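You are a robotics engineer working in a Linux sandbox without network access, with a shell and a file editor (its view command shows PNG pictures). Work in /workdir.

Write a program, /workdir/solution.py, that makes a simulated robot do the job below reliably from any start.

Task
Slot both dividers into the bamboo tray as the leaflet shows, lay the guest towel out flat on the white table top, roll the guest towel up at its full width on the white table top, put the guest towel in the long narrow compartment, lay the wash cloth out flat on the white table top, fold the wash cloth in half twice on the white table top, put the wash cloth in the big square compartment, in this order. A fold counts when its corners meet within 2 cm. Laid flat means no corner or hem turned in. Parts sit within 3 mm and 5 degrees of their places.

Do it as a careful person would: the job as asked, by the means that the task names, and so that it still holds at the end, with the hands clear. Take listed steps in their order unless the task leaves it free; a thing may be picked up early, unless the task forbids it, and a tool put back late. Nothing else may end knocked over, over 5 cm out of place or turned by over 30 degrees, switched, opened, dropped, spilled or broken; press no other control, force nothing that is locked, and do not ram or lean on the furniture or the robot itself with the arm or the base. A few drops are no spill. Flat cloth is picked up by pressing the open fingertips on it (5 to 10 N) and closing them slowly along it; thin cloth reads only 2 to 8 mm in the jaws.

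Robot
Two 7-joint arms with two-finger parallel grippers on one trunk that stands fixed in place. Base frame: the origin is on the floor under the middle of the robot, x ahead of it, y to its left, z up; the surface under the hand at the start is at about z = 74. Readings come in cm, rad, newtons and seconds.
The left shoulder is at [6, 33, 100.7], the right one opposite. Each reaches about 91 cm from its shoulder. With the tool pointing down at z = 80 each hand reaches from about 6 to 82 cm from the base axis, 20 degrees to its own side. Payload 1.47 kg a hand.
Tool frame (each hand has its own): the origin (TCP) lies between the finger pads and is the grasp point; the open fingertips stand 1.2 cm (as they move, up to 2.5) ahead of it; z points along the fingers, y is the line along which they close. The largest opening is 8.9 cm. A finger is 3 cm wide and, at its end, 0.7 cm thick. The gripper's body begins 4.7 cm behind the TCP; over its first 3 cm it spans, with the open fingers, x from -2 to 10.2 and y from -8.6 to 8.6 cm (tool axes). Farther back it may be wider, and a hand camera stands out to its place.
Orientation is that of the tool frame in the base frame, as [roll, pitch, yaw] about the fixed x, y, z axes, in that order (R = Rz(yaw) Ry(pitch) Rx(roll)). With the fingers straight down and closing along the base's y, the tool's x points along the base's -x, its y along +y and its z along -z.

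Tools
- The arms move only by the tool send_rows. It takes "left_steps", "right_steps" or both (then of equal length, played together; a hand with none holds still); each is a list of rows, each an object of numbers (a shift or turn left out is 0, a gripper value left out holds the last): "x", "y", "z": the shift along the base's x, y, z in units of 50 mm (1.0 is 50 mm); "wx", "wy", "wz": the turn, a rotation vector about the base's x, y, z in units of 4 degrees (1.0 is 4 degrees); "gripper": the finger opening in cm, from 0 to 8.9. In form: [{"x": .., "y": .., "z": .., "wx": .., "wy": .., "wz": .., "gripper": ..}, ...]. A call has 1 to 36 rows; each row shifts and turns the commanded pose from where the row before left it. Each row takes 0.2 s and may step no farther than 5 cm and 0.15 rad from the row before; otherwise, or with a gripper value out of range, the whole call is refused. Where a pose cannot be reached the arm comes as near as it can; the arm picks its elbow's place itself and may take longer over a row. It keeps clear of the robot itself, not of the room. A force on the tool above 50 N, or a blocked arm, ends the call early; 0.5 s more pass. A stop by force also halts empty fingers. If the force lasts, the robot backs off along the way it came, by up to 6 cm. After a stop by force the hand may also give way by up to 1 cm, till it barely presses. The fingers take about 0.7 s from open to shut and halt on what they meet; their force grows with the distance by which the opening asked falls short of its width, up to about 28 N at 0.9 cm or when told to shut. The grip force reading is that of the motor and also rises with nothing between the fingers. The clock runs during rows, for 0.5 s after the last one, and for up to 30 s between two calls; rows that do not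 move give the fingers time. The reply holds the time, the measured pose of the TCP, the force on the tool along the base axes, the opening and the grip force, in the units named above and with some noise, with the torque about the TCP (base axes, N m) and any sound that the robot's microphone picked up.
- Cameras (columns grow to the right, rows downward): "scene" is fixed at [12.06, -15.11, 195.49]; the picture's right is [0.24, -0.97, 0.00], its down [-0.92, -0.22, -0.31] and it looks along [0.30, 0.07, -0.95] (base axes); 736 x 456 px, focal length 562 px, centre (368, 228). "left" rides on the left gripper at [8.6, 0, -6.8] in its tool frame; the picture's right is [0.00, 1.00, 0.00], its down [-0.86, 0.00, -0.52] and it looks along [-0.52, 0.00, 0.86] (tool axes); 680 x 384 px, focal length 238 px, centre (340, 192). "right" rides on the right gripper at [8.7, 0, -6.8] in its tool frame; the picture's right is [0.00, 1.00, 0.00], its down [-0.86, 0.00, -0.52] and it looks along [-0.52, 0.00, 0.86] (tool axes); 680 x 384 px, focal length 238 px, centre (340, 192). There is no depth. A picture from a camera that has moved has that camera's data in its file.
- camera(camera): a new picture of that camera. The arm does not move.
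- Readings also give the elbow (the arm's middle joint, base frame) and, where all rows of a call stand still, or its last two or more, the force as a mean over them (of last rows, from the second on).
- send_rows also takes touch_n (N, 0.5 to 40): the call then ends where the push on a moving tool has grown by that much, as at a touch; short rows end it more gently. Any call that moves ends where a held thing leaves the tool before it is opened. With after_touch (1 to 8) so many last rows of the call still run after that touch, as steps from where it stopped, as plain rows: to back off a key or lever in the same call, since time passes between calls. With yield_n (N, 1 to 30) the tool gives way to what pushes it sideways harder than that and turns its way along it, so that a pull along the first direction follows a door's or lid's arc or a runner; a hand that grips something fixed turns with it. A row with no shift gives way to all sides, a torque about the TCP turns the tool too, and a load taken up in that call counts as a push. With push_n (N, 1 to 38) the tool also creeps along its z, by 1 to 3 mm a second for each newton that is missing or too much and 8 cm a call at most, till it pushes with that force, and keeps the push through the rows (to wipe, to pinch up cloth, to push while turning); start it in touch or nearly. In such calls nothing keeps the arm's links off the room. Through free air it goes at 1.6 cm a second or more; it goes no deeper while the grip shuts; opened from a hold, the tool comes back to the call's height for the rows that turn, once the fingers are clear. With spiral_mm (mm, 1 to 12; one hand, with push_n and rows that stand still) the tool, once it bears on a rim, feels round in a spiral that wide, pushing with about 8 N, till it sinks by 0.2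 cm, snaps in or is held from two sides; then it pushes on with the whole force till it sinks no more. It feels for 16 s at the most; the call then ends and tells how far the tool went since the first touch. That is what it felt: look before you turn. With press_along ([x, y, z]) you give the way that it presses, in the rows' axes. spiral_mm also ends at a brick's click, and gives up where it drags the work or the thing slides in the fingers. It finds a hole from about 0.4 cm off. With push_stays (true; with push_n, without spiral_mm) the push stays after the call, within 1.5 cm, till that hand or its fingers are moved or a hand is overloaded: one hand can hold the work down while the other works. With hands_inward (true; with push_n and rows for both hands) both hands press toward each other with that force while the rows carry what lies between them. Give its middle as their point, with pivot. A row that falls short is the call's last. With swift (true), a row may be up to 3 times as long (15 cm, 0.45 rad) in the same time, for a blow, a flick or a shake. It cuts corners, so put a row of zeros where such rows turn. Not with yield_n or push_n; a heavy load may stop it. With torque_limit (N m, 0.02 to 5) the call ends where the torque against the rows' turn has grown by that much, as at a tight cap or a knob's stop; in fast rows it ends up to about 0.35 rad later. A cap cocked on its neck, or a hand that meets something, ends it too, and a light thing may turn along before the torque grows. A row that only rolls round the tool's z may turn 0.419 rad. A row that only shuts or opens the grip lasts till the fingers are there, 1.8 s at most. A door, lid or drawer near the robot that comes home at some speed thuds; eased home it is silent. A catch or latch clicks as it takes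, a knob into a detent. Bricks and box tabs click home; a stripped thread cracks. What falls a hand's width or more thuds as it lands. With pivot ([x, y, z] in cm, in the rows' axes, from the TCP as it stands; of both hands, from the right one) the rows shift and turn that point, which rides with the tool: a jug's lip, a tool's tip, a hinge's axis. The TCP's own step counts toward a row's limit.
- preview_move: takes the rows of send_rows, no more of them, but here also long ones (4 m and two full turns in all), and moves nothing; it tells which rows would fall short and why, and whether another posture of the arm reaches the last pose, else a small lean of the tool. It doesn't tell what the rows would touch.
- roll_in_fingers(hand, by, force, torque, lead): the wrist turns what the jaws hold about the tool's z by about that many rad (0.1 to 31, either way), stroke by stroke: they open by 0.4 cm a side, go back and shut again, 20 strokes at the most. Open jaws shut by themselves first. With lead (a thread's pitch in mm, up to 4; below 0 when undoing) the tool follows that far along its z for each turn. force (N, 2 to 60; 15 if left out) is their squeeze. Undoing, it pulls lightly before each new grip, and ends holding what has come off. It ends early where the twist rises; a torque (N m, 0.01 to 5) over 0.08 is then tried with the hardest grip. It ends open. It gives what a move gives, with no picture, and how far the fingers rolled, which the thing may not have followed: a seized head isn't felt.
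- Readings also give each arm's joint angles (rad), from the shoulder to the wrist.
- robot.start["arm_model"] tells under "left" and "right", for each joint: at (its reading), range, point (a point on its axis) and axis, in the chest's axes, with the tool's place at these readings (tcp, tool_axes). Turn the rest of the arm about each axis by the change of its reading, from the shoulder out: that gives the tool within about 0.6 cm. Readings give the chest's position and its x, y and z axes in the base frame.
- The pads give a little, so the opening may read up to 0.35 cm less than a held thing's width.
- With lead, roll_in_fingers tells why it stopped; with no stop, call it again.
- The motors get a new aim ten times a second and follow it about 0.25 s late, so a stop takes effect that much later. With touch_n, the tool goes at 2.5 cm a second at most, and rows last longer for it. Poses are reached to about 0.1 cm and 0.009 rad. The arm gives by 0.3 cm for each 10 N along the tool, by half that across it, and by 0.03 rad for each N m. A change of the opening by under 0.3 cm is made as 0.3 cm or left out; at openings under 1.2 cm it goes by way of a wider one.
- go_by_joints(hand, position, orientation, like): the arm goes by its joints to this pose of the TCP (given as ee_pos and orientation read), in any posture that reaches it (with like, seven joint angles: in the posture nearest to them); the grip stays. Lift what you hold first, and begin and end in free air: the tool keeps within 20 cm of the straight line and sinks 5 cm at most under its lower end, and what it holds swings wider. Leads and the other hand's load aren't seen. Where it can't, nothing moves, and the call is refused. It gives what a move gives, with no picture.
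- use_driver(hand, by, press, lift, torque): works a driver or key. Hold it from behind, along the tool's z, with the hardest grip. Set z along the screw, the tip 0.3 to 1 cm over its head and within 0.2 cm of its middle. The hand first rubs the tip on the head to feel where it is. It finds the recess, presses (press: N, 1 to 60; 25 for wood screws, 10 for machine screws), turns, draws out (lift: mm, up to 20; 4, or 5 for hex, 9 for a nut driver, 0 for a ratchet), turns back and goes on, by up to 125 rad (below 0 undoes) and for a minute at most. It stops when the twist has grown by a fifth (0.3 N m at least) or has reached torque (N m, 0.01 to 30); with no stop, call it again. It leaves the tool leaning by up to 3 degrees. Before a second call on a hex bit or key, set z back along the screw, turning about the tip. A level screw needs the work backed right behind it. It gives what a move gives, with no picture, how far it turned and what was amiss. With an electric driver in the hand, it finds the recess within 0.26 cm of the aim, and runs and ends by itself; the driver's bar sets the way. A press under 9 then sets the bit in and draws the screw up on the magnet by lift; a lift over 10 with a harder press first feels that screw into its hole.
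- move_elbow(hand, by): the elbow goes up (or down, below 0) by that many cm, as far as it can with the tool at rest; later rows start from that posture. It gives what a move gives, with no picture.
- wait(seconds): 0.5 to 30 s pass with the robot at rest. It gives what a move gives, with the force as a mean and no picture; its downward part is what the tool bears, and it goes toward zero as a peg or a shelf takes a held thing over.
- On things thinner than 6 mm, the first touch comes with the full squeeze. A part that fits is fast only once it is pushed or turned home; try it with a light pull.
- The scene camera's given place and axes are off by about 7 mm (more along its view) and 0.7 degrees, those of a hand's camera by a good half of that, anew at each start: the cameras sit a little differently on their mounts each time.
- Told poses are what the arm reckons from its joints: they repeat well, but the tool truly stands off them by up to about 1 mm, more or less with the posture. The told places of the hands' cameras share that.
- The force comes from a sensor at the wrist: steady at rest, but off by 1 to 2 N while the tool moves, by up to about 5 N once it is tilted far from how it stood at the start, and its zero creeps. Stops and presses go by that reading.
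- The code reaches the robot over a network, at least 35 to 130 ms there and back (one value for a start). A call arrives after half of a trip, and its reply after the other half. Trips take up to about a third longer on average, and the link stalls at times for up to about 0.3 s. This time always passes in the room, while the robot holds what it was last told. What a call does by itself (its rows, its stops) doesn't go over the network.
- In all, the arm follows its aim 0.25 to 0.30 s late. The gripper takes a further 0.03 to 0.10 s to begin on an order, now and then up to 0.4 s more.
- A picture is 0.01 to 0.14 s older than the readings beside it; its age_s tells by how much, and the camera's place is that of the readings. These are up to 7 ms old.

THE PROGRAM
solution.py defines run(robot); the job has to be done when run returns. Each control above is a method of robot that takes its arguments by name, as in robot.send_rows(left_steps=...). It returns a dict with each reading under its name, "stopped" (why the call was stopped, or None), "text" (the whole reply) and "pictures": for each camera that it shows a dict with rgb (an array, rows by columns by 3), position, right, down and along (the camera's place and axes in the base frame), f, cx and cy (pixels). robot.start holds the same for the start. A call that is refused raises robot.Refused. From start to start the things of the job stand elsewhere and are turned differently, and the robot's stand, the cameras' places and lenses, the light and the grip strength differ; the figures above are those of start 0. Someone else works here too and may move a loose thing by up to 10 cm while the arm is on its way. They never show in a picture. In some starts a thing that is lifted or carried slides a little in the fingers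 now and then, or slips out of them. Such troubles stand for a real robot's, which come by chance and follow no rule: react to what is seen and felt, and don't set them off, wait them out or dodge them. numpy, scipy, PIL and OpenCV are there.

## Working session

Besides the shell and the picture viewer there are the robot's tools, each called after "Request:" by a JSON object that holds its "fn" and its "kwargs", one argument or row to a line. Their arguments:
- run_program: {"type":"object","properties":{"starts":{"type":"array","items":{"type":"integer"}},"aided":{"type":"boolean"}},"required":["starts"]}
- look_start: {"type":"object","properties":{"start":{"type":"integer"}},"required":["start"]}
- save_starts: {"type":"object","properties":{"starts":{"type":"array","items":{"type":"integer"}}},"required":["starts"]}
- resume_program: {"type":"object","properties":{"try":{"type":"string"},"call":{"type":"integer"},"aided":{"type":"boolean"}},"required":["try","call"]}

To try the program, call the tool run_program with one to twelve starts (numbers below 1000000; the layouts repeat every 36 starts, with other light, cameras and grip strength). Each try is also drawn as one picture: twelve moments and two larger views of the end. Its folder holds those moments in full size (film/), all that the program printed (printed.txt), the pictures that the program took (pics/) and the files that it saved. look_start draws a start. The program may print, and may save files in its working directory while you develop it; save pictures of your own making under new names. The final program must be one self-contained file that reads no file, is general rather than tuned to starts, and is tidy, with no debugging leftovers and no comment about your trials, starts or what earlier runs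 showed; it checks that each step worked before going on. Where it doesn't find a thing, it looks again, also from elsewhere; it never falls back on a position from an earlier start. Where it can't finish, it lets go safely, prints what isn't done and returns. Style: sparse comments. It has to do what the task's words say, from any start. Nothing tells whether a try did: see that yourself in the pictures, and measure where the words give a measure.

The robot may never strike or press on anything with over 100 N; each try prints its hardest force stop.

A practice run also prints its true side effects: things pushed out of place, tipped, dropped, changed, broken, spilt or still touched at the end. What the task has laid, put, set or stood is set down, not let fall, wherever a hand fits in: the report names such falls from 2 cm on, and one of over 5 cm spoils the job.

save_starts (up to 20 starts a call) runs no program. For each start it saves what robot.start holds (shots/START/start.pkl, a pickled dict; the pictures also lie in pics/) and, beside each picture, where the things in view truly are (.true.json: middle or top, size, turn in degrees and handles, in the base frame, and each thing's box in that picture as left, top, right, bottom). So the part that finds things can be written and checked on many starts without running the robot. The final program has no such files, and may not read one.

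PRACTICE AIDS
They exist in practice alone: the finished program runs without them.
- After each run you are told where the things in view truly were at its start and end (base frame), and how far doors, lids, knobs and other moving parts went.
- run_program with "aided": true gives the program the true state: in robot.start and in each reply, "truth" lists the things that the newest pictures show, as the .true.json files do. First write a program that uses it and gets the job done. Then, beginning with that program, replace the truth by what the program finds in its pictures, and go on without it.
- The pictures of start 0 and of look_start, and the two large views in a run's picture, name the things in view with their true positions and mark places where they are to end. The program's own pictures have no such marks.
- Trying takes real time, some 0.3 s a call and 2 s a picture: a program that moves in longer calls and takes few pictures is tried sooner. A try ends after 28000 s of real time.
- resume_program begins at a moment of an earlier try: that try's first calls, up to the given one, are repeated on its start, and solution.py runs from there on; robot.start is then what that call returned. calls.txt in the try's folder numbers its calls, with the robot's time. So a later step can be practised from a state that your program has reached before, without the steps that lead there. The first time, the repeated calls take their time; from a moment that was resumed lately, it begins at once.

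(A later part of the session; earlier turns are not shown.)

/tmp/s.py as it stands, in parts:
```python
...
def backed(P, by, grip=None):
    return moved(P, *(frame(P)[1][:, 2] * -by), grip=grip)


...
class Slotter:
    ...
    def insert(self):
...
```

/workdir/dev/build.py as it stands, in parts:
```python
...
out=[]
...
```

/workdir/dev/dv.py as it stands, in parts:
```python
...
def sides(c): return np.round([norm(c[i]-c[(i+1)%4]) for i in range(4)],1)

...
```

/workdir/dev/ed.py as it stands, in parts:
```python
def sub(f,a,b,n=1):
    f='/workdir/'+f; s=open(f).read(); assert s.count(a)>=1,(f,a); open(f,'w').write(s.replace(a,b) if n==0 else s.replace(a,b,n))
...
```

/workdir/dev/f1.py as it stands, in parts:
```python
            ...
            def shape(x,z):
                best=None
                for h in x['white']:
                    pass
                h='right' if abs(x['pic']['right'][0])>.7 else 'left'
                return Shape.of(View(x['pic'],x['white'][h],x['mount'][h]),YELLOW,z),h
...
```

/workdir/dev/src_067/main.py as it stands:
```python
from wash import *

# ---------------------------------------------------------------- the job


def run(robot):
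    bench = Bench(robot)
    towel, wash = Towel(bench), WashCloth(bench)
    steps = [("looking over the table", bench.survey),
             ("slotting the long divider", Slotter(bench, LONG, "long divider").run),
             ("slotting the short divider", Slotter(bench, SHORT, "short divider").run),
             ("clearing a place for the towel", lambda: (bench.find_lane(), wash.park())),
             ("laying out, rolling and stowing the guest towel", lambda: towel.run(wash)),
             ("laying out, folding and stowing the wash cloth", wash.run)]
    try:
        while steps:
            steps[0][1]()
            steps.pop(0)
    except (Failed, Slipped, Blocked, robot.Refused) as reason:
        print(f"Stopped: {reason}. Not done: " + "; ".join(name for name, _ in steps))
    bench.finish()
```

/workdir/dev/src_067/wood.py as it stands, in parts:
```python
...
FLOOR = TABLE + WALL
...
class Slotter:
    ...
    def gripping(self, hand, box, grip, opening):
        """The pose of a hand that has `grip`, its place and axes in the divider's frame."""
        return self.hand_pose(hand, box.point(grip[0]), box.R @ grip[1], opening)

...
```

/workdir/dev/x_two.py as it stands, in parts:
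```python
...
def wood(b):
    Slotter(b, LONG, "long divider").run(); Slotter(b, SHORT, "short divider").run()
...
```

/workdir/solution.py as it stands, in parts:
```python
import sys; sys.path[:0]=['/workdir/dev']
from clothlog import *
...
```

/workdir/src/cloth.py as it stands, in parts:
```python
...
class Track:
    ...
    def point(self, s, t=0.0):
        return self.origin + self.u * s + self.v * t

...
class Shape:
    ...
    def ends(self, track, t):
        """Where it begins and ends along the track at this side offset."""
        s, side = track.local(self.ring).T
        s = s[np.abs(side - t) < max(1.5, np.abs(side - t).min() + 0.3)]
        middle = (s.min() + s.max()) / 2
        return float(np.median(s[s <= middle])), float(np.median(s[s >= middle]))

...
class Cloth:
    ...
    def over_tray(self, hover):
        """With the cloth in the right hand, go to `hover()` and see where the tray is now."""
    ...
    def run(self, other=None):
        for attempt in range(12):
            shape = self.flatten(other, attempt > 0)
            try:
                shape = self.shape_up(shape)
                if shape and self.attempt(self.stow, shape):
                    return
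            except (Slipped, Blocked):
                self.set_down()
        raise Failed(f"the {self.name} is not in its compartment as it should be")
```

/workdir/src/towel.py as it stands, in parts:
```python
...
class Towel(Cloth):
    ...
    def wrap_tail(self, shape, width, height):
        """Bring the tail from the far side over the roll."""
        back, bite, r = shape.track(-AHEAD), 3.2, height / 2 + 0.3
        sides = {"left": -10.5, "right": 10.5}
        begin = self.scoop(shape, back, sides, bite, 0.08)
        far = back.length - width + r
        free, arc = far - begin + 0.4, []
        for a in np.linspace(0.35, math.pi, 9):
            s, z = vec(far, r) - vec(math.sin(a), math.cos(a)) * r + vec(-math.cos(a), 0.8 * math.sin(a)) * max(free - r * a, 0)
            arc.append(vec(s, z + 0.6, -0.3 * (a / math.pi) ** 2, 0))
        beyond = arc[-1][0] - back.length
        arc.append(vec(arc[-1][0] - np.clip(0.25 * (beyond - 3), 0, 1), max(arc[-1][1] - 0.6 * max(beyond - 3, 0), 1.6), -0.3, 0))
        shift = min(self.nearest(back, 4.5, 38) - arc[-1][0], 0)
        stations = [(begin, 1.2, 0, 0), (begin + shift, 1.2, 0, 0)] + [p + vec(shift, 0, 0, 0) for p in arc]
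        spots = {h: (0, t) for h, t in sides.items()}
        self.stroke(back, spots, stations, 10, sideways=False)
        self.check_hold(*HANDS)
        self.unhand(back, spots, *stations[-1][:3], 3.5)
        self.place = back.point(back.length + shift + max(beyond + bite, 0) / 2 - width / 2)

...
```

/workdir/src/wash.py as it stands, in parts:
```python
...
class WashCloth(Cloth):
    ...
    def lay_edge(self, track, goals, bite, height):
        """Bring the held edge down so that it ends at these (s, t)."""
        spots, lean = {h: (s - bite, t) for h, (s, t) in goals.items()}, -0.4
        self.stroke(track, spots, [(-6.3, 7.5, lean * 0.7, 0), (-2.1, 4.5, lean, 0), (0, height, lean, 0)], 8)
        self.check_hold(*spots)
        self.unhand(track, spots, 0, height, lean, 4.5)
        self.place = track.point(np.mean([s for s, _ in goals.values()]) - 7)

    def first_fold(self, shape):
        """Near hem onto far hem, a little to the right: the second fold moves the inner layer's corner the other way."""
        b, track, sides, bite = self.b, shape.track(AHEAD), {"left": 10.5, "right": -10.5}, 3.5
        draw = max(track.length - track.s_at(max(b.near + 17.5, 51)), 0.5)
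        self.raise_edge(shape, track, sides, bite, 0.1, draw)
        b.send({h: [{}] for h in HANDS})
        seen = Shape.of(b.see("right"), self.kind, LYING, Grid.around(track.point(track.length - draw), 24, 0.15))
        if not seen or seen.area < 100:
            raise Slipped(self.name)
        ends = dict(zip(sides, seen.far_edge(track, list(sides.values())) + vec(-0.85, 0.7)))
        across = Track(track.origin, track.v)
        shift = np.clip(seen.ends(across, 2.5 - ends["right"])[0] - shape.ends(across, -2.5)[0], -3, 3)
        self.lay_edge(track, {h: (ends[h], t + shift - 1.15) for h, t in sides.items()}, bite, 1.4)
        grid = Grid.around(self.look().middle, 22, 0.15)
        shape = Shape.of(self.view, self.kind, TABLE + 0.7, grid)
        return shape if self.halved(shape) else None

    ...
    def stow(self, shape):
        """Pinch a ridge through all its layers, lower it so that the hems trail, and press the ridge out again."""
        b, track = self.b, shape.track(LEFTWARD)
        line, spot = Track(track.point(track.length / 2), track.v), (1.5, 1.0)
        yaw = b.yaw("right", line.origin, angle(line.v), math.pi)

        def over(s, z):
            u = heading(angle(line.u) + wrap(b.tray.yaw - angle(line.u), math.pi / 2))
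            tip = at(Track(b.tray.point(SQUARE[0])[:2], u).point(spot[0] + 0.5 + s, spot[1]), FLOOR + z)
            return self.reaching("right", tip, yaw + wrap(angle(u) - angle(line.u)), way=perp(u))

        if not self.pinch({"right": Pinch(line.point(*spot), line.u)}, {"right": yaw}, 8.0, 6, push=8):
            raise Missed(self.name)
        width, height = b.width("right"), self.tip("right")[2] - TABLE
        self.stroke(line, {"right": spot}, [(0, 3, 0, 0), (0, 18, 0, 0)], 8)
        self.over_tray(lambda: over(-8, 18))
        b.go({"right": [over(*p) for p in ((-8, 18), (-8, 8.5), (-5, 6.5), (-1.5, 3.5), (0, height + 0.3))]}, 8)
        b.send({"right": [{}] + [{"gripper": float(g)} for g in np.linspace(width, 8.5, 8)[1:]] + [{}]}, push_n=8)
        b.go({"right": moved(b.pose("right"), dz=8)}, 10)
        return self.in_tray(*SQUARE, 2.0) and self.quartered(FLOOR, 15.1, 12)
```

```bash
cd /workdir; cat > /tmp/e.py <<'E'
import sys; sys.path.insert(0,'/workdir/dev')
from ed import *
sub('src/wash.py','''vec(-0.85, 0.7)''','''vec(-0.9, 0.85)''')
sub('src/wash.py','''        shift = np.clip(seen.ends(across, 2.5 - ends["right"])[0] - shape.ends(across, -2.5)[0], -3, 3)
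        self.lay_edge(track, {h: (ends[h], t + shift - 1.15) for h, t in sides.items()}, bite, 1.4)
''','''        hem = shape.ends(across, -2.5)
        shift = np.clip(seen.ends(across, 2.5 - ends["right"])[0] - hem[0], -3, 3) - 1.4
        stretch = dict(zip(sides, np.clip(27.7 - np.ptp(hem), 0, 0.8) * vec(1.1, 0.35)))
        self.lay_edge(track, {h: (ends[h], t + shift + stretch[h]) for h, t in sides.items()}, bite, 1.4)
''')
sub('src/wash.py','''"""Pinch a ridge through all its layers, lower it so that the hems trail, and press the ridge out again."""''','''"""Pinch a ridge through all its layers, lower it so that the loose corners trail, and press the ridge out."""''')
sub('src/wash.py','track.v), (1.5, 1.0)','track.v), (1.5, 1.4)')
sub('src/wash.py','def over(s, z):','def over(s, t, z):')
sub('src/wash.py','.point(spot[0] + 0.5 + s, spot[1]), FLOOR + z)','.point(spot[0] + 0.5 + s, spot[1] + t), FLOOR + z)')
sub('src/wash.py','''        self.over_tray(lambda: over(-8, 18))
        b.go({"right": [over(*p) for p in ((-8, 18), (-8, 8.5), (-5, 6.5), (-1.5, 3.5), (0, height + 0.3))]}, 8)
''','''        way = (-8, 1, 18), (-8, 1, 8.5), (-5, 0.65, 6.5), (-1.5, -0.25, 3.5), (0, -0.8, height + 0.3)
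        self.over_tray(lambda: over(*way[0]))
        b.go({"right": [over(*p) for p in way]}, 8)
''')
sub('src/cloth.py','for attempt in range(12):','for attempt in range(20):')
E
python3 /tmp/e.py; python3 dev/build.py; python3 -c "
import ast;ast.parse(open('solution.py').read())"; wc solution.py; awk 'length>130' solution.py | wc -l; sed -n '/def first_fold/,/def corners_meet/p' solution.py
```

```text
dup []
 2021 11580 94553 solution.py
1
    def first_fold(self, shape):
        """Near hem onto far hem, a little to the right: the second fold moves the inner layer's corner the other way."""
        b, track, sides, bite = self.b, shape.track(AHEAD), {"left": 10.5, "right": -10.5}, 3.5
        draw = max(track.length - track.s_at(max(b.near + 17.5, 51)), 0.5)
        self.raise_edge(shape, track, sides, bite, 0.1, draw)
        b.send({h: [{}] for h in HANDS})
        seen = Shape.of(b.see("right"), self.kind, LYING, Grid.around(track.point(track.length - draw), 24, 0.15))
        if not seen or seen.area < 100:
            raise Slipped(self.name)
        ends = dict(zip(sides, seen.far_edge(track, list(sides.values())) + vec(-0.9, 0.85)))
        across = Track(track.origin, track.v)
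        hem = shape.ends(across, -2.5)
        shift = np.clip(seen.ends(across, 2.5 - ends["right"])[0] - hem[0], -3, 3) - 1.4
        stretch = dict(zip(sides, np.clip(27.7 - np.ptp(hem), 0, 0.8) * vec(1.1, 0.35)))
        self.lay_edge(track, {h: (ends[h], t + shift + stretch[h]) for h, t in sides.items()}, bite, 1.4)
        grid = Grid.around(self.look().middle, 22, 0.15)
        shape = Shape.of(self.view, self.kind, TABLE + 0.7, grid)
        return shape if self.halved(shape) else None

    def corners_meet(self, hand, corner, z):
```

```bash
cd /workdir; cat src/sight.py
```

```text
from core import *

# ---------------------------------------------------------------- seeing

TABLE = 74.0
TRAY = vec(30.8, 34.2, 4.5)
WALL = 0.6
LONG = vec(32.8, 0.6, 5.0)
SHORT = vec(19.3, 0.6, 5.0)
CROSS = vec(-5.0, 3.8)  # where the dividers meet, in the tray's frame
PLAIN, HIDDEN, BAMBOO, WALNUT, GREEN, YELLOW = range(6)


def remount(pic, mount):
    """The picture's camera, shifted by mount[:3] and turned by mount[3:] in its own axes."""
    axes = np.array([pic["right"], pic["down"], pic["along"]], float).T
    new = axes @ turn(mount[3:])
    return {**pic, "position": np.array(pic["position"]) + axes @ mount[:3],
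            "right": new[:, 0], "down": new[:, 1], "along": new[:, 2]}


def sample(image, px, border=0, nearest=False):
    px = np.asarray(px, np.float32)
    flat = px.reshape(-1, 1, 2) if px.ndim != 3 else px
    out = cv2.remap(image, flat[..., 0], flat[..., 1], cv2.INTER_NEAREST if nearest else cv2.INTER_LINEAR,
                    borderMode=cv2.BORDER_CONSTANT, borderValue=border)
    return out.reshape(px.shape[:-1] + image.shape[2:])


def colours(rgb):
    """Per pixel: log red/green, log green/blue and log brightness."""
    f = np.log(cv2.GaussianBlur(rgb.astype(np.float32), (0, 0), 0.8) + 3)
    return np.stack([f[..., 0] - f[..., 1], f[..., 1] - f[..., 2], f[..., 1]], -1)


class Grid:
    """A patch of the table seen from above: rows along x, columns along y."""

    def __init__(self, low, high, step):
        self.low, self.step = np.asarray(low, float), step
        self.xy = np.stack(np.meshgrid(np.arange(low[0], high[0], step), np.arange(low[1], high[1], step),
                                       indexing="ij"), -1)

    def points(self, z):
        return np.dstack([self.xy, np.full(self.xy.shape[:2], z)])

    @classmethod
    def around(cls, xy, radius, step):
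        return cls(xy[:2] - radius, xy[:2] + radius, step)

    def cell(self, xy):
        return ((np.asarray(xy) - self.low) / self.step)[..., ::-1]

    def disc(self, diameter):
        n = int(diameter / self.step) | 1
        return cv2.getStructuringElement(cv2.MORPH_ELLIPSE, (n, n))

    def opened(self, mask, diameter):
        return cv2.morphologyEx(mask.astype(np.uint8), cv2.MORPH_OPEN, self.disc(diameter)) > 0

    def closed(self, mask, diameter):
        return cv2.morphologyEx(mask.astype(np.uint8), cv2.MORPH_CLOSE, self.disc(diameter)) > 0

    def area(self, mask):
        return float(mask.sum()) * self.step ** 2

    def pieces(self, mask, least):
        labels, count = ndimage.label(mask, np.ones((3, 3)))
        sizes = np.bincount(labels.ravel())[1:] * self.step ** 2
        return [labels == k + 1 for k in np.argsort(-sizes) if sizes[k] >= least]

    def rectangle(self, mask):
        """Middle, length, breadth and heading of the smallest rectangle round the mask."""
        c, (a, b), degrees = cv2.minAreaRect(self.xy[mask].astype(np.float32))
        return vec(*c), max(a, b), min(a, b), math.radians(degrees + (0 if a >= b else 90))


WHOLE = Grid((15, -100), (115, 85), 0.3)


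def white_of(pic):
    spots = project(pic, Grid((45, -60), (90, 45), 1.5).points(TABLE))
    seen = sample(colours(pic["rgb"]), spots).reshape(-1, 3)
    return np.median(seen[seen[:, 2] > 4], 0)[:2]


class View:
    """A picture whose pixels are sorted by material."""

    def __init__(self, pic, white, mount):
        self.raw, self.pic = pic, remount(pic, mount)
        c = colours(pic["rgb"])
        a, b, self.light = c[..., 0] - white[0], c[..., 1] - white[1], c[..., 2]
        self.tint = np.hypot(a, b)
        self.level = np.percentile(self.light[self.tint < 0.1], 80)
        rgb = cv2.GaussianBlur(pic["rgb"].astype(np.float32), (0, 0), 0.6)
        self.warmth = rgb[..., 0] - rgb[..., 2] * np.float32(math.exp(white.sum()))
        self.shade = -rgb[..., 1]
        kind = np.full(a.shape, PLAIN, np.uint8)
        kind[self.light < self.level - 1.0] = HIDDEN
        lit = c[..., 2] + np.maximum(a, 0) > self.level - 1.75
        kind[lit & (self.tint > 0.21) & (a > 0) & (b > 0)] = BAMBOO
        kind[lit & (a > 0.14) & (b > 0.04) & (b < np.maximum(2 * a - 0.19, 1.05 * a))] = WALNUT
        kind[lit & (b > 0.22) & (a < 0.39 * b)] = YELLOW
        kind[lit & (a < -0.1) & (b > -0.02) & (b < -1.5 * a)] = GREEN
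        self.kind = kind

    def kinds(self, pts):
        return sample(self.kind, project(self.pic, pts), HIDDEN, nearest=True)

    def hide(self, box, margin):
        self.kind[silhouette(self.pic, box, margin)] = HIDDEN

    def upright(self, grid, kinds, heights):
        """Where these materials fill all these heights, as far as this view can tell."""
        return np.all([np.isin(self.kinds(grid.points(z)), kinds) for z in heights], 0)

    def ripple(self, middle, along, half=1.1):
        """How much the brightness changes along a short line; None where it is out of sight."""
        line = middle + np.linspace(-half, half, 23)[:, None] * along
        if (self.kinds(line) == HIDDEN).mean() > 0.5:
            return None
        return float(np.abs(np.diff(sample(self.light, project(self.pic, line)))).sum())


class Box:
    SIGNS = np.array([[x, y, z] for x in (-1, 1) for y in (-1, 1) for z in (-1, 1)], float)

    def __init__(self, size, p, R):
        self.size, self.p, self.R = size, np.asarray(p, float), R

    @classmethod
    def standing(cls, size, xy, yaw, foot=TABLE):
        return cls(size, at(xy, foot + size[2] / 2), turn(UP * yaw))

    @property
    def yaw(self):
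        return angle(self.R[:, 0])

    def point(self, local):
        return self.p + np.asarray(local, float) @ self.R.T

    def corners(self):
        return self.point(self.SIGNS * self.size / 2)

    def nudged(self, d):
        """Shifted by d[:3] and turned by d[3:] in its own axes."""
        return Box(self.size, self.point(d[:3]), self.R @ turn(d[3:]))

    def reversed(self):
        return self.nudged(vec(0, 0, 0, 0, 0, math.pi))


def outline(view, box, span, kinds):
    """Points of the box's outline, where the picture has them, their normals, and how many were in sight."""
    local = Box.SIGNS * box.size / 2
    hull = cv2.convexHull(project(view.pic, box.corners()).astype(np.float32), returnPoints=False)[:, 0]
    inner = project(view.pic, box.p)
    points, normals = [], []
    for i, j in zip(hull, np.roll(hull, -1)):
        u, v = project(view.pic, box.point(local[[i, j]]))
        count = int(np.clip(norm(v - u) / 4, 5, 40))
        n = perp(unit(v - u))
        points += [local[i] + (local[j] - local[i]) * t for t in np.linspace(0, 1, count + 4)[2:-2]]
        normals += [n * np.sign(n @ (u - inner))] * count
    points, normals = np.array(points), np.array(normals)
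    px = project(view.pic, box.point(points))
    t = np.arange(-span - 3, span + 3.01, 0.5)
    lines = px[:, None] + t[None, :, None] * normals[:, None]
    kind = sample(view.kind, lines, HIDDEN, nearest=True)
    mine, behind = np.isin(kind, kinds), (kind == PLAIN) | (kind == BAMBOO) & (BAMBOO not in kinds)
    on_wood = (kind[:, -6:] == BAMBOO).all(1, keepdims=True) & (BAMBOO not in kinds)
    behind &= (kind == BAMBOO) == on_wood
    signal = np.where(on_wood, sample(view.shade, lines), sample(view.warmth, lines))
    fall = np.pad(signal[:, :-2] - signal[:, 2:], ((0, 0), (1, 1))).clip(0)
    edge = np.where(mine[:, 2:-10] & behind[:, 11:-1] & behind[:, 12:], fall[:, 6:-6], 0)
    best = (edge * np.exp(-0.5 * (t[6:-6] / span) ** 2)).argmax(1)
    row = np.arange(len(px))
    near = best[:, None] + 6 + np.arange(-4, 5)
    weight = fall[row[:, None], near] ** 2
    offset = (weight * t[near]).sum(1) / np.maximum(weight.sum(1), 1e-6)
    good = edge[row, best] > 3
    in_sight = (good | np.isin(kind[:, len(t) // 2 + np.array([-4, 6])], (PLAIN, BAMBOO, WALNUT)).all(1)).sum()
    return points[good], (px + offset[:, None] * normals)[good], normals[good], in_sight


def fit(box, views, kinds, freedom, spans=(8, 4, 2), mount=None):
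    """Fit a box to its outline. `freedom` is how far it may be off in each of its own six axes.

    With `mount`, the camera's mount is fitted too. Returns the box, the share of the outline that agrees
    and the mount."""
    first, freedom = box, np.asarray(freedom, float)
    spread = np.r_[freedom, np.repeat([0.5, 0.008], 3) * (mount is not None)]
    free, state = spread > 0, np.zeros(12)

    def misses(x, found):
        state[free] = x * spread[free]
        moved_box, out = first.nudged(state[:6]), []
        for view, (points, px, normals, _) in zip(views, found):
            pic = view.pic if mount is None else remount(view.raw, state[6:])
            out.append(((project(pic, moved_box.point(points)) - px) * normals).sum(1))
        return np.concatenate(out)

    if mount is not None:
        state[6:] = mount
    x = state[free] / spread[free]
    for span in spans:
        found = [outline(view, box, span, kinds) for view in views]
        if sum(len(f[0]) for f in found) < 8:
            return box, 0.0, mount
        for _ in range(4):
            error = misses(x, found)
            J = np.stack([misses(x + 1e-3 * e, found) - error for e in np.eye(len(x))], 1) * 1e3
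            weight = 1 / (1 + (error / (0.25 * span)) ** 2)
            x = x - np.linalg.solve(J.T * weight @ J + np.eye(len(x)), J.T * weight @ error + x)
        error = misses(x, found)
        box = first.nudged(state[:6])
        if mount is not None:
            for view in views:
                view.pic = remount(view.raw, state[6:])
    close = max(1.0, 0.15 * views[0].pic["f"] / norm(box.p - views[0].pic["position"]))
    return box, (np.abs(error) < close).sum() / max(sum(f[3] for f in found), 40), state[6:].copy()


WOOD = (BAMBOO, WALNUT)
SLIDING = vec(3, 3, 0, 0, 0, 0.2)


def table_edges(view):
    """The x of the table's near edge and the y of its left edge."""
    grid = Grid((15, -10), (85, 90), 0.25)
    light = sample(view.light, project(view.pic, grid.points(TABLE)), float(view.level))
    plain = view.kinds(grid.points(TABLE)) == PLAIN
    bright = np.where(plain, light > view.level - 0.33, np.nan)
    x, y = grid.xy[:, 0, 0], grid.xy[0, :, 1]

    def share(patch, axis):
        return np.nansum(patch, axis) / np.maximum(np.isfinite(patch).sum(axis), 1)

    near = x[(share(bright[:, y < 42], 1) < 0.5) & (x < 50)]
    left = y[(share(bright[x > 50], 0) < 0.5) & (y > 35)]
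    return (near.max() if len(near) else None), (left.min() if len(left) else None)


def find_tray(view):
    mask = WHOLE.opened(WHOLE.closed(view.upright(WHOLE, WOOD, (TABLE + 0.5, TABLE + 4.3)), 1.5), 9)
    fits = []
    for piece in WHOLE.pieces(mask, 400):
        middle, _, _, yaw = WHOLE.rectangle(piece)
        for a in (yaw, yaw + math.pi / 2):
            fits.append(fit(Box.standing(TRAY, middle, a), [view], WOOD, vec(3, 3, 0.3, 0.01, 0.01, 0.2), (16, 8, 4))[:2])
    box, share = max(fits, key=lambda f: f[1], default=(None, 0))
    return Box.standing(TRAY, box.p, box.yaw) if share > 0.45 else None


def right_way_tray(tray, views):
    """The tray or the tray turned end for end, whichever has its three slots where they belong."""
    x, y, _ = TRAY / 2 - WALL - 0.45
    slots = [(vec(CROSS[0], y, 2), 0), (vec(CROSS[0], -y, 2), 0), (vec(x, CROSS[1], 2), 1)]
    options = (tray, tray.reversed())
    seen = [[v.ripple(b.point(place), b.R[:, axis]) for b in options] for v in views for place, axis in slots]
    scores = np.mean([pair for pair in seen if None not in pair] or [[0, 0]], 0)
    return options[scores.argmax()] if scores.max() > 2 * scores.min() else None


def silhouette(pic, box, margin=0):
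    mask = np.zeros(pic["rgb"].shape[:2], np.uint8)
    corners = Box(box.size + 2 * margin, box.p, box.R).corners()
    hull = cv2.convexHull(np.clip(project(pic, corners) * 8, -3e4, 3e4).astype(np.int32))
    return cv2.fillConvexPoly(mask, hull, 1, shift=3) > 0


def strips(view, length, grid, allowed):
    """Places and headings of dark wooden strips of about this length, the likeliest first."""
    mask = (view.kinds(grid.points(TABLE + 3)) == WALNUT) & allowed(grid.xy)
    field = cv2.dilate(mask.astype(np.float32), np.ones((2, 2)))
    field += 0.08 * np.minimum(ndimage.distance_transform_edt(mask) * grid.step, 2.5).astype(np.float32)
    t = np.arange(-0.68 * length, 0.68 * length, grid.step)
    weights = np.clip((length / 2 - np.abs(t)) / (0.08 * length), -1, 1)
    half, angles, scores = len(t) // 2 + 1, np.radians(np.arange(0, 180, 2)), []
    for a in angles:
        kernel = np.zeros((2 * half + 1,) * 2, np.float32)
        np.add.at(kernel, tuple(np.round(half + t * heading(a)[:, None] / grid.step).astype(int)), weights)
        scores.append(cv2.filter2D(field, -1, kernel / weights.clip(0).sum(), borderType=cv2.BORDER_CONSTANT))
    best, which, found = np.max(scores, 0), np.argmax(scores, 0), []
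    while best.max() > 0.6 and len(found) < 3:
        cell = np.unravel_index(best.argmax(), best.shape)
        found.append((grid.xy[cell], angles[which[cell]]))
        best[np.linalg.norm(grid.xy - grid.xy[cell], axis=-1) < 8] = 0
    return found


def fit_divider(views, size, middle, yaw):
    """A divider in any attitude, from a strip in the first view and its looks in the others."""
    gains = [np.where(v.kind == WALNUT, 1, np.where(v.kind == HIDDEN, 0, -1)).astype(np.int8) for v in views]
    spot = project(views[0].pic, at(middle, TABLE + 3))
    guesses = []
    for roll in np.radians(np.arange(-75, 91, 15)):
        for pitch in (-0.24, -0.12, 0, 0.12, 0.24):
            R = turn(UP * yaw) @ turn(vec(0, pitch, 0)) @ turn(vec(roll, 0, 0))
            lowest = TABLE + np.abs(R[2]) @ size / 2
            for z in np.arange(lowest, TABLE + 8.5, 0.7):
                box = Box(size, on_plane(views[0].pic, spot, z), R)
                guesses.append((sum(int(g[silhouette(v.pic, box)].sum()) for v, g in zip(views, gains)), box))
    guesses.sort(key=lambda g: -g[0])
    fits = [fit(box, views, (WALNUT,), vec(2, 1, 1, 0.2, 0.1, 0.1), (8, 5, 3, 2))[:2] for _, box in guesses[:6]]
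    box, share = max(fits, key=lambda f: f[1])
    if share < 0.35:
        return None
    if box.R[2, 2] > 0.985 and abs(box.R[2, 0]) < 0.035:
        box = Box(size, box.p, turn(UP * box.yaw))
        box = fit(box, views[:1], (WALNUT,), vec(1, 0.3, 0.05, 0, 0, 0.02), (3, 2))[0]
    elif abs(box.R[2, 2]) < 0.35:
        box = box.nudged(vec(0, 0, 0, math.atan(box.R[2, 2] / box.R[2, 1]), 0, 0))
        box = fit(box, views, (WALNUT,), vec(1, 0.2, 0.5, 0, 0.02, 0.02), (3, 2))[0]
    return box


def right_way_long(box, views, known=None):
    """The long divider with its ribs on its -y face and toward +x. `known` is where +x pointed last."""
    if known is not None and box.R[:, 0] @ known < 0:
        box = box.reversed()
    standing = abs(box.R[2, 2]) > 0.5
    if standing and known is not None:
        return box
    others = [box.reversed()] if standing else [box.nudged(vec(0, 0, 0, math.pi, 0, 0))]
    if not standing and known is None:
        others += [box.reversed(), others[0].reversed()]
    options = [box] + others
    facing = [max((b.p - v.pic["position"]) @ b.R[:, 1] for v in views) for b in options]
    scores = [np.mean([v.ripple(b.point(vec(CROSS[1], -0.85, 1.2)), b.R[:, 0]) or 0 for v in views])
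              * (standing or f > 0) for b, f in zip(options, facing)]
    return options[np.argmax(scores) if max(scores) > 0.6 else np.argmin(facing)]
```

```bash
cd /workdir; cat src/wood.py; awk 'length>128 {print FILENAME": "FNR": "length}' src/*.py
```

```text
from bench import *

# ---------------------------------------------------------------- dividers

FLOOR = TABLE + WALL
RIM = TABLE + TRAY[2]
BITE = 2.3  # from the TCP to the middle of a divider held by its faces


def seat(tray, size):
    """Where a divider belongs. The short one's x points at the tray's wall."""
    if size is LONG:
        return Box.standing(size, tray.point(vec(CROSS[0], 0, 0)), tray.yaw + math.pi / 2, FLOOR)
    middle = (CROSS[0] + LONG[1] / 2 + TRAY[0] / 2 - WALL) / 2
    return Box.standing(size, tray.point(vec(middle, CROSS[1], 0)), tray.yaw, FLOOR)


def axes(x, z):
    return np.array([x, np.cross(z, x), z]).T


class Slotter:
    """Takes a divider with the right hand and slots it into the tray."""

    def __init__(self, bench, size, name):
        self.b, self.size, self.name = bench, size, name
        self.held = None  # the divider in the tool's frame
        self.pointing = None  # where its +x pointed when it was last held

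    # -- finding and taking

    def allowed(self, xy):
        return (xy[..., 0] < self.b.near + 44) | (xy[..., 1] > self.b.left - 89)

    def only_mine(self, view):
        if self.size is SHORT:
            view.hide(seat(self.b.tray, LONG), 0.9)
        return view

    def locate(self):
        b = self.b
        for view in b.overviews("right"):
            if not b.track_tray(view):
                b.refind_tray()
            for middle, yaw in strips(self.only_mine(view), self.size[0], Grid((20, -90), (105, 45), 0.4), self.allowed):
                across = b.yaw("right", middle, yaw + math.pi / 2, math.pi)
                top = self.only_mine(b.look("right", eye_pose(at(middle - heading(across) * 3, 106), across + 0.15)))
                for middle, yaw in strips(top, self.size[0], Grid.around(middle, 26, 0.25), self.allowed)[:1]:
                    side = b.look("right", eye_pose(at(middle - heading(across) * 14, 99), across, 0.45))
                    views = [top, self.only_mine(side)]
                    box = fit_divider(views, self.size, middle, yaw)
                    if box:
                        return right_way_long(box, views, self.pointing) if self.size is LONG else box
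        raise Failed(f"the {self.name} was not found")

    def hand_pose(self, hand, p, R, grip):
        yaw, lean = split(R)
        return pose(p, self.b.yaw(hand, p, yaw), lean, grip)

    def grasp_pose(self, box):
        """Over the divider's middle, leaning only as far as the reach demands."""
        b = self.b
        goal = seat(b.tray, self.size)
        turns = [wrap(goal.yaw - box.yaw)] + [wrap(goal.yaw - box.yaw + math.pi)] * (self.size is SHORT)
        options = []
        for sign in (1, -1):
            yaw = b.yaw("right", box.p, angle(sign * box.R[:, 0]))
            for by in turns:
                end = b.yaw("right", goal.p, yaw + by)
                options.append((max(abs(yaw - b.bearing("right", box.p)), abs(end - b.bearing("right", goal.p))), sign))
        x, up = min(options)[1] * box.R[:, 0], box.R[:, 2] * np.sign(box.R[2, 2])
        away = box.R[:, 1] * np.sign(box.R[:, 1] @ (box.p - b.arms["right"].shoulder))
        for lean in np.arange(0, 0.85, 0.02):
            z = away * math.sin(lean) - up * math.cos(lean)
            P = self.hand_pose("right", box.p + up - z * (BITE - 1), axes(x, z), 3.2 + 1.5 * lean)
            if b.slack("right", P) > 0.5:
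                return P
        raise Failed(f"the {self.name} is out of reach")

    def shows(self, view, box, y, z):
        """The share of a line along the box that looks like a divider."""
        line = np.linspace(-1, 1, 40)[:, None] * vec(self.size[0] / 2 - 1.5, 0, 0) + vec(0, y, z)
        kinds = view.kinds(box.point(line))
        return (kinds == WALNUT).sum() / max((kinds != HIDDEN).sum(), 8)

    def pick_standing(self, box):
        b = self.b
        P = self.grasp_pose(box)
        view = self.only_mine(b.look("right", backed(P, 10, OPEN)))
        if max(self.shows(view, box, y, 2.4 * np.sign(box.R[2, 2])) for y in np.linspace(-0.8, 0.8, 9)) < 0.8:
            return False
        b.go({"right": backed(P, 5)})
        b.settle({"right": backed(P, 5)})
        if not b.move({"right": P}, 5, touch_n=5):
            b.send({"right": [{"gripper": g} for g in (2.0, 1.2, 0.0, 0.0)]})
            if 0.2 < b.width("right") < 0.9:
                self.take_hold(box)
                P = b.pose("right")
                b.go({"right": backed(P, 3)}, 5)
                b.go({"right": b.within_reach("right", backed(P, 10), 0.3)}, 15)
                return True
        b.go({"right": [moved(b.pose("right"), grip=P[6]), backed(P, 10)]}, 10)
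        return False

    def take_hold(self, box):
        """The jaws turn the divider into their own plane."""
        p, R = self.b.tool("right")
        sign = np.sign(box.R[:, 0] @ R[:, 0])
        self.held = Box(self.size, vec((box.p - p) @ R[:, 0], 0, BITE), np.diag([sign, -sign, -1]))

    def drag(self, box, by):
        """Slide a lying divider with a fingertip."""
        b = self.b
        away = unit((box.p - b.arms["right"].shoulder)[:2])
        for lean in np.arange(0, 0.9, 0.05):
            z = down(0, away * lean)[:, 2]
            P = pose(box.p + UP * 1.5 - z * tip_reach(0), b.bearing("right", box.p), away * lean, 0)
            if b.slack("right", P) > 1.5:
                break
        b.travel({"right": P}, 88)
        b.move({"right": moved(P, dz=-2)}, 3, touch_n=3)
        b.move({"right": moved(b.pose("right"), *by)}, 4, push_n=5)
        b.go({"right": b.within_reach("right", moved(b.pose("right"), dz=8))})

    def gripping(self, hand, box, grip, opening):
        """The pose of a hand that has `grip`, its place and axes in the divider's frame."""
        return self.hand_pose(hand, box.point(grip[0]), box.R @ grip[1], opening)

    def pick_lying(self, box):
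        """Take a fallen divider by its edges, and have it passed back by its faces."""
        b = self.b
        face = vec(0, np.sign(box.R[2, 1]), 0)
        edges = min(((face * (tip_reach(5) - 0.3), axes(vec(s, 0, 0), -face)) for s in (1, -1)),
                    key=lambda g: b.twist("right", self.gripping("right", box, g, 0)))
        P = self.gripping("right", box, edges, 6.6)
        if b.slack("right", P) < 1:
            self.drag(box, unit((b.arms["right"].shoulder - box.p)[:2]) * (3 - b.slack("right", P)))
            return False
        b.travel({"right": backed(P, 5)}, 90)
        b.settle({"right": backed(P, 5)})
        touched = b.move({"right": backed(P, -0.9)}, 3, touch_n=3)
        if (b.pose("right") - P)[2] > 0.3:
            b.go({"right": backed(P, 6)})
            aside = unit(box.R[:2, 2])
            inside = norm((box.p - b.tray.p)[:2]) < 17
            self.drag(box, aside * 2.5 * np.sign(aside @ ((b.tray.p if inside else P[:3] * vec(0, 1, 1)) - box.p)[:2]))
            return False
        P = backed(b.pose("right"), 0.45 if touched else 0.7)
        b.go({"right": P}, 5)
        b.send({"right": [{"gripper": g} for g in (5.8, 5.2, 4.6, 3.5, 3.5)]})
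        if abs(b.width("right") - self.size[2]) > 0.5:
            b.go({"right": [P, backed(P, 8)]}, 10)
            return False
        self.held = Box(self.size, -edges[0] @ edges[1], edges[1].T)
        b.go({"right": b.within_reach("right", moved(b.pose("right"), dz=12))}, 10)
        self.turn_up(face, edges)
        return True

    def turn_up(self, face, edges):
        b = self.b
        x = edges[1][:, 0]
        foot = (vec(0, 0, -BITE) - x * 7.5, axes(-x, UP))
        head = (vec(0, 0, BITE), axes(x, -UP))
        z, y = unit(vec(0, -1, -1)), unit(vec(0, -1, 1)) * face[1]
        first = Box(self.size, vec(48, 0, 92), axes(np.cross(y, z), z))
        second = Box(self.size, first.p, turn(vec(-math.pi / 4, 0, 0)) @ first.R)
        b.travel({"right": self.gripping("right", first, edges, 3.5),
                  "left": backed(self.gripping("left", first, foot, 3.5), 9)}, 94, 18)
        for giver, taker, box, grip in (("right", "left", first, foot), ("left", "right", second, head)):
            if taker == "right":
                b.go({"left": self.gripping("left", box, foot, 0), "right": backed(self.gripping("right", box, head, 3.5), 9)}, 15)
            b.move({taker: self.gripping(taker, box, grip, 3.5)}, 6, touch_n=8)
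            b.send({taker: [{"gripper": g} for g in (2.0, 1.2, 0.0, 0.0)]})
            self.check_hold(taker)
            P = moved(b.pose(giver), grip=b.width(giver) + 2.5)
            b.go({giver: [P, P, P, backed(P, 9)]}, 12)
        self.held = Box(self.size, -head[0] @ head[1], head[1].T)
        P = b.pose("right")
        b.go({"left": b.rest_pose("left"), "right": pose(moved(P, dy=-12)[:3], P[3], grip=0)}, 18)

    # -- carrying and slotting

    def in_hand(self):
        p, R = self.b.tool("right")
        return Box(self.size, p + R @ self.held.p, R @ self.held.R)

    def hand_for(self, box):
        R = box.R @ self.held.R.T
        return self.hand_pose("right", box.p - R @ self.held.p, R, 0)

    def over_seat(self, height):
        P = self.hand_for(seat(self.b.tray, self.size))
        return moved(P, dz=height - P[2])

    def carry(self):
        b = self.b
        if self.size is SHORT:
            twists = []
            for self.held in (self.held.reversed(), self.held):
                twists.append((b.twist("right", self.over_seat(90)), self.held))
            self.held = min(twists, key=lambda t: t[0])[1]
        here = b.pose("right")
        clear = pose(vec(min(here[0], b.near + 22), here[1], 89), here[3], grip=0)
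        b.go({"right": [clear, self.over_seat(89)]}, 18)

    def check_hold(self, hand="right"):
        if self.b.width(hand) < 0.2:
            raise Slipped(self.name)

    def aim(self):
        """See where the tray is now and how the divider sits in the jaws."""
        b = self.b
        for _ in range(3):
            view = b.look("right", self.over_seat(91), 88)
            self.check_hold()
            if b.track_tray(view):
                box = fit(self.in_hand(), [view], (WALNUT,), vec(0, 0.2, 0, 0, 0, 0.01), (12, 6, 3, 2))[0]
                p, R = b.tool("right")
                self.held = Box(self.size, (box.p - p) @ R, R.T @ box.R)
                return
            b.refind_tray()
        raise Failed("the tray was lost from sight")

    def square_up(self):
        """Press the divider's lower edge on the tray's rim: that levels it and tells how deep it is held."""
        b = self.b
        goal = seat(b.tray, self.size)
        x, y, _ = TRAY / 2 - WALL / 2
        walls = [vec(-x, 0, 0), vec(x, 0, 0)] if self.size is LONG else [vec(5.9, y, 0), vec(5.9, -y, 0)]
        poses = [self.hand_for(Box.standing(self.size, b.tray.point(w), goal.yaw, RIM)) for w in walls]
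        P = max(poses, key=lambda Q: min(b.slack("right", Q), 4))
        b.go({"right": [moved(P, dz=6), moved(P, dz=3.5)]}, 18)
        b.settle({"right": moved(P, dz=3.5)})
        if b.move({"right": moved(P, dz=-1.2)}, 1.8, touch_n=11):
            self.held.p[2] += b.pose("right")[2] - P[2]
        b.go({"right": moved(b.pose("right"), dz=4.5)}, 12)

    def slot(self, inset, aside):
        """Dip one end into its slot, feel it up to the slot's back, level the divider and push it home."""
        b = self.b
        goal = seat(b.tray, self.size)
        end = -1 if self.size is SHORT else np.sign(self.held.R[0, 0])
        top, dip = (FLOOR + LONG[2] if self.size is SHORT else RIM), 0.9
        corner = vec(end * self.size[0] / 2, 0, -self.size[2] / 2)

        def stage(z, tilt):
            R = goal.R @ turn(vec(0, end * tilt, 0))
            spot = at(goal.point(corner - vec(end * inset, aside, 0)), z)
            return self.hand_for(Box(self.size, spot - R @ corner, R))

        b.go({"right": [moved(stage(top + 1, 0.055), dz=2.5), stage(top + 1, 0.055)]}, 15)
        b.settle({"right": stage(top + 1, 0.055)})
        torque = b.feel("right")[1]

        def caught():
            return abs((b.feel("right")[1] - torque) @ goal.R[:, 1]) > 0.22

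        if b.move({"right": stage(top - dip, 0.055)}, 2, touch_n=4) or caught():
            return False
        force = b.force("right")
        while inset > -1.5:
            inset -= 0.1
            b.move({"right": stage(top - dip, 0.055)}, 2)
            if (force - b.force("right")) @ goal.R[:, 0] * end > 0.8:
                inset += 0.12
                break
        if b.move({"right": [stage(top - dip, 0.055), stage(RIM - dip, 0)]}, 1.5, touch_n=4) or caught():
            return False
        b.move({"right": stage(FLOOR - 1, 0)}, 3, touch_n=12)
        return b.pose("right")[2] < stage(FLOOR, 0)[2] + 1.2

    def insert(self):
        b = self.b
        for inset, aside in ((0.4, 0), (0.2, 0), (0.7, 0), (0.4, 0.1), (0.4, -0.1), (1.2, 0), (-0.3, 0), (1.8, 0), (2.5, 0)):
            self.aim()
            self.square_up()
            done = self.slot(inset, aside)
            self.check_hold()
            P = b.pose("right")
            if done:
                b.go({"right": [moved(P, grip=1.5), moved(P, grip=3), moved(P, grip=3), moved(P, dz=6, grip=3)]}, 12)
                return
            b.go({"right": moved(P, dz=6)}, 6)
        raise Failed(f"the {self.name} does not go into its slots")

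    def seated(self):
        """Press on its top to feel that it is right down, and look."""
        b = self.b
        goal = seat(b.tray, self.size)
        P = pose(at(goal.p, FLOOR + self.size[2] + tip_reach(0)), b.pose("right")[3], grip=0)
        b.go({"right": [moved(P, dz=4), moved(P, dz=4), moved(P, dz=1.5)]}, 10)
        b.move({"right": moved(P, dz=-1)}, 2, touch_n=12)
        if abs(b.pose("right")[2] - P[2]) > 0.35:
            return False
        across = b.yaw("right", goal.p, goal.yaw + math.pi / 2, math.pi)
        view = b.look("right", eye_pose(at(goal.p[:2] - heading(across) * 12, 106), across, 0.2))
        if not b.track_tray(view):
            b.refind_tray()
            return self.seated()
        goal = seat(b.tray, self.size)
        behind = np.sign((goal.p - view.pic["position"]) @ goal.R[:, 1])
        return max(self.shows(view, goal, 0, z) for z in (1.9, 2.2, 2.5)) > 0.8 and self.shows(view, goal, behind, 2.5) < 0.5

    def run(self):
        b = self.b
        for _ in range(8):
            try:
                box = self.locate()
                if self.pick_standing(box) if abs(box.R[2, 2]) > 0.6 else self.pick_lying(box):
                    self.carry()
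                    self.insert()
                    if self.seated():
                        return
            except (Slipped, Blocked):
                if self.held:
                    self.pointing = self.in_hand().R[:, 0]
                b.finish()
            self.held = None
        raise Failed(f"the {self.name} is not in its slots")
src/towel.py: 69: 130
src/wood.py: 171: 131
```

```bash
cd /workdir; cat > /tmp/e.py <<'E'
import sys; sys.path.insert(0,'/workdir/dev')
from ed import *
sub('src/towel.py','''        arc.append(vec(arc[-1][0] - np.clip(0.25 * (beyond - 3), 0, 1), max(arc[-1][1] - 0.6 * max(beyond - 3, 0), 1.6), -0.3, 0))
''','''        excess = max(beyond - 3, 0)
        arc.append(vec(arc[-1][0] - min(0.25 * excess, 1), max(arc[-1][1] - 0.6 * excess, 1.6), -0.3, 0))
''')
sub('src/wood.py','''                b.go({"left": self.gripping("left", box, foot, 0), "right": backed(self.gripping("right", box, head, 3.5), 9)}, 15)
''','''                b.go({"left": self.gripping("left", box, foot, 0),
                      "right": backed(self.gripping("right", box, head, 3.5), 9)}, 15)
''')
sub('src/main.py','''    except (Failed, Slipped, Blocked, robot.Refused) as reason:''','''    except Exception as reason:''')
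E
python3 /tmp/e.py; python3 dev/build.py; python3 -c "
import ast;ast.parse(open('solution.py').read())"; python3 -c "
import sys; sys.path.insert(0,'.'); import solution"; rm -rf dev/src_079; cp -r src dev/src_079
```

```text
dup []
```

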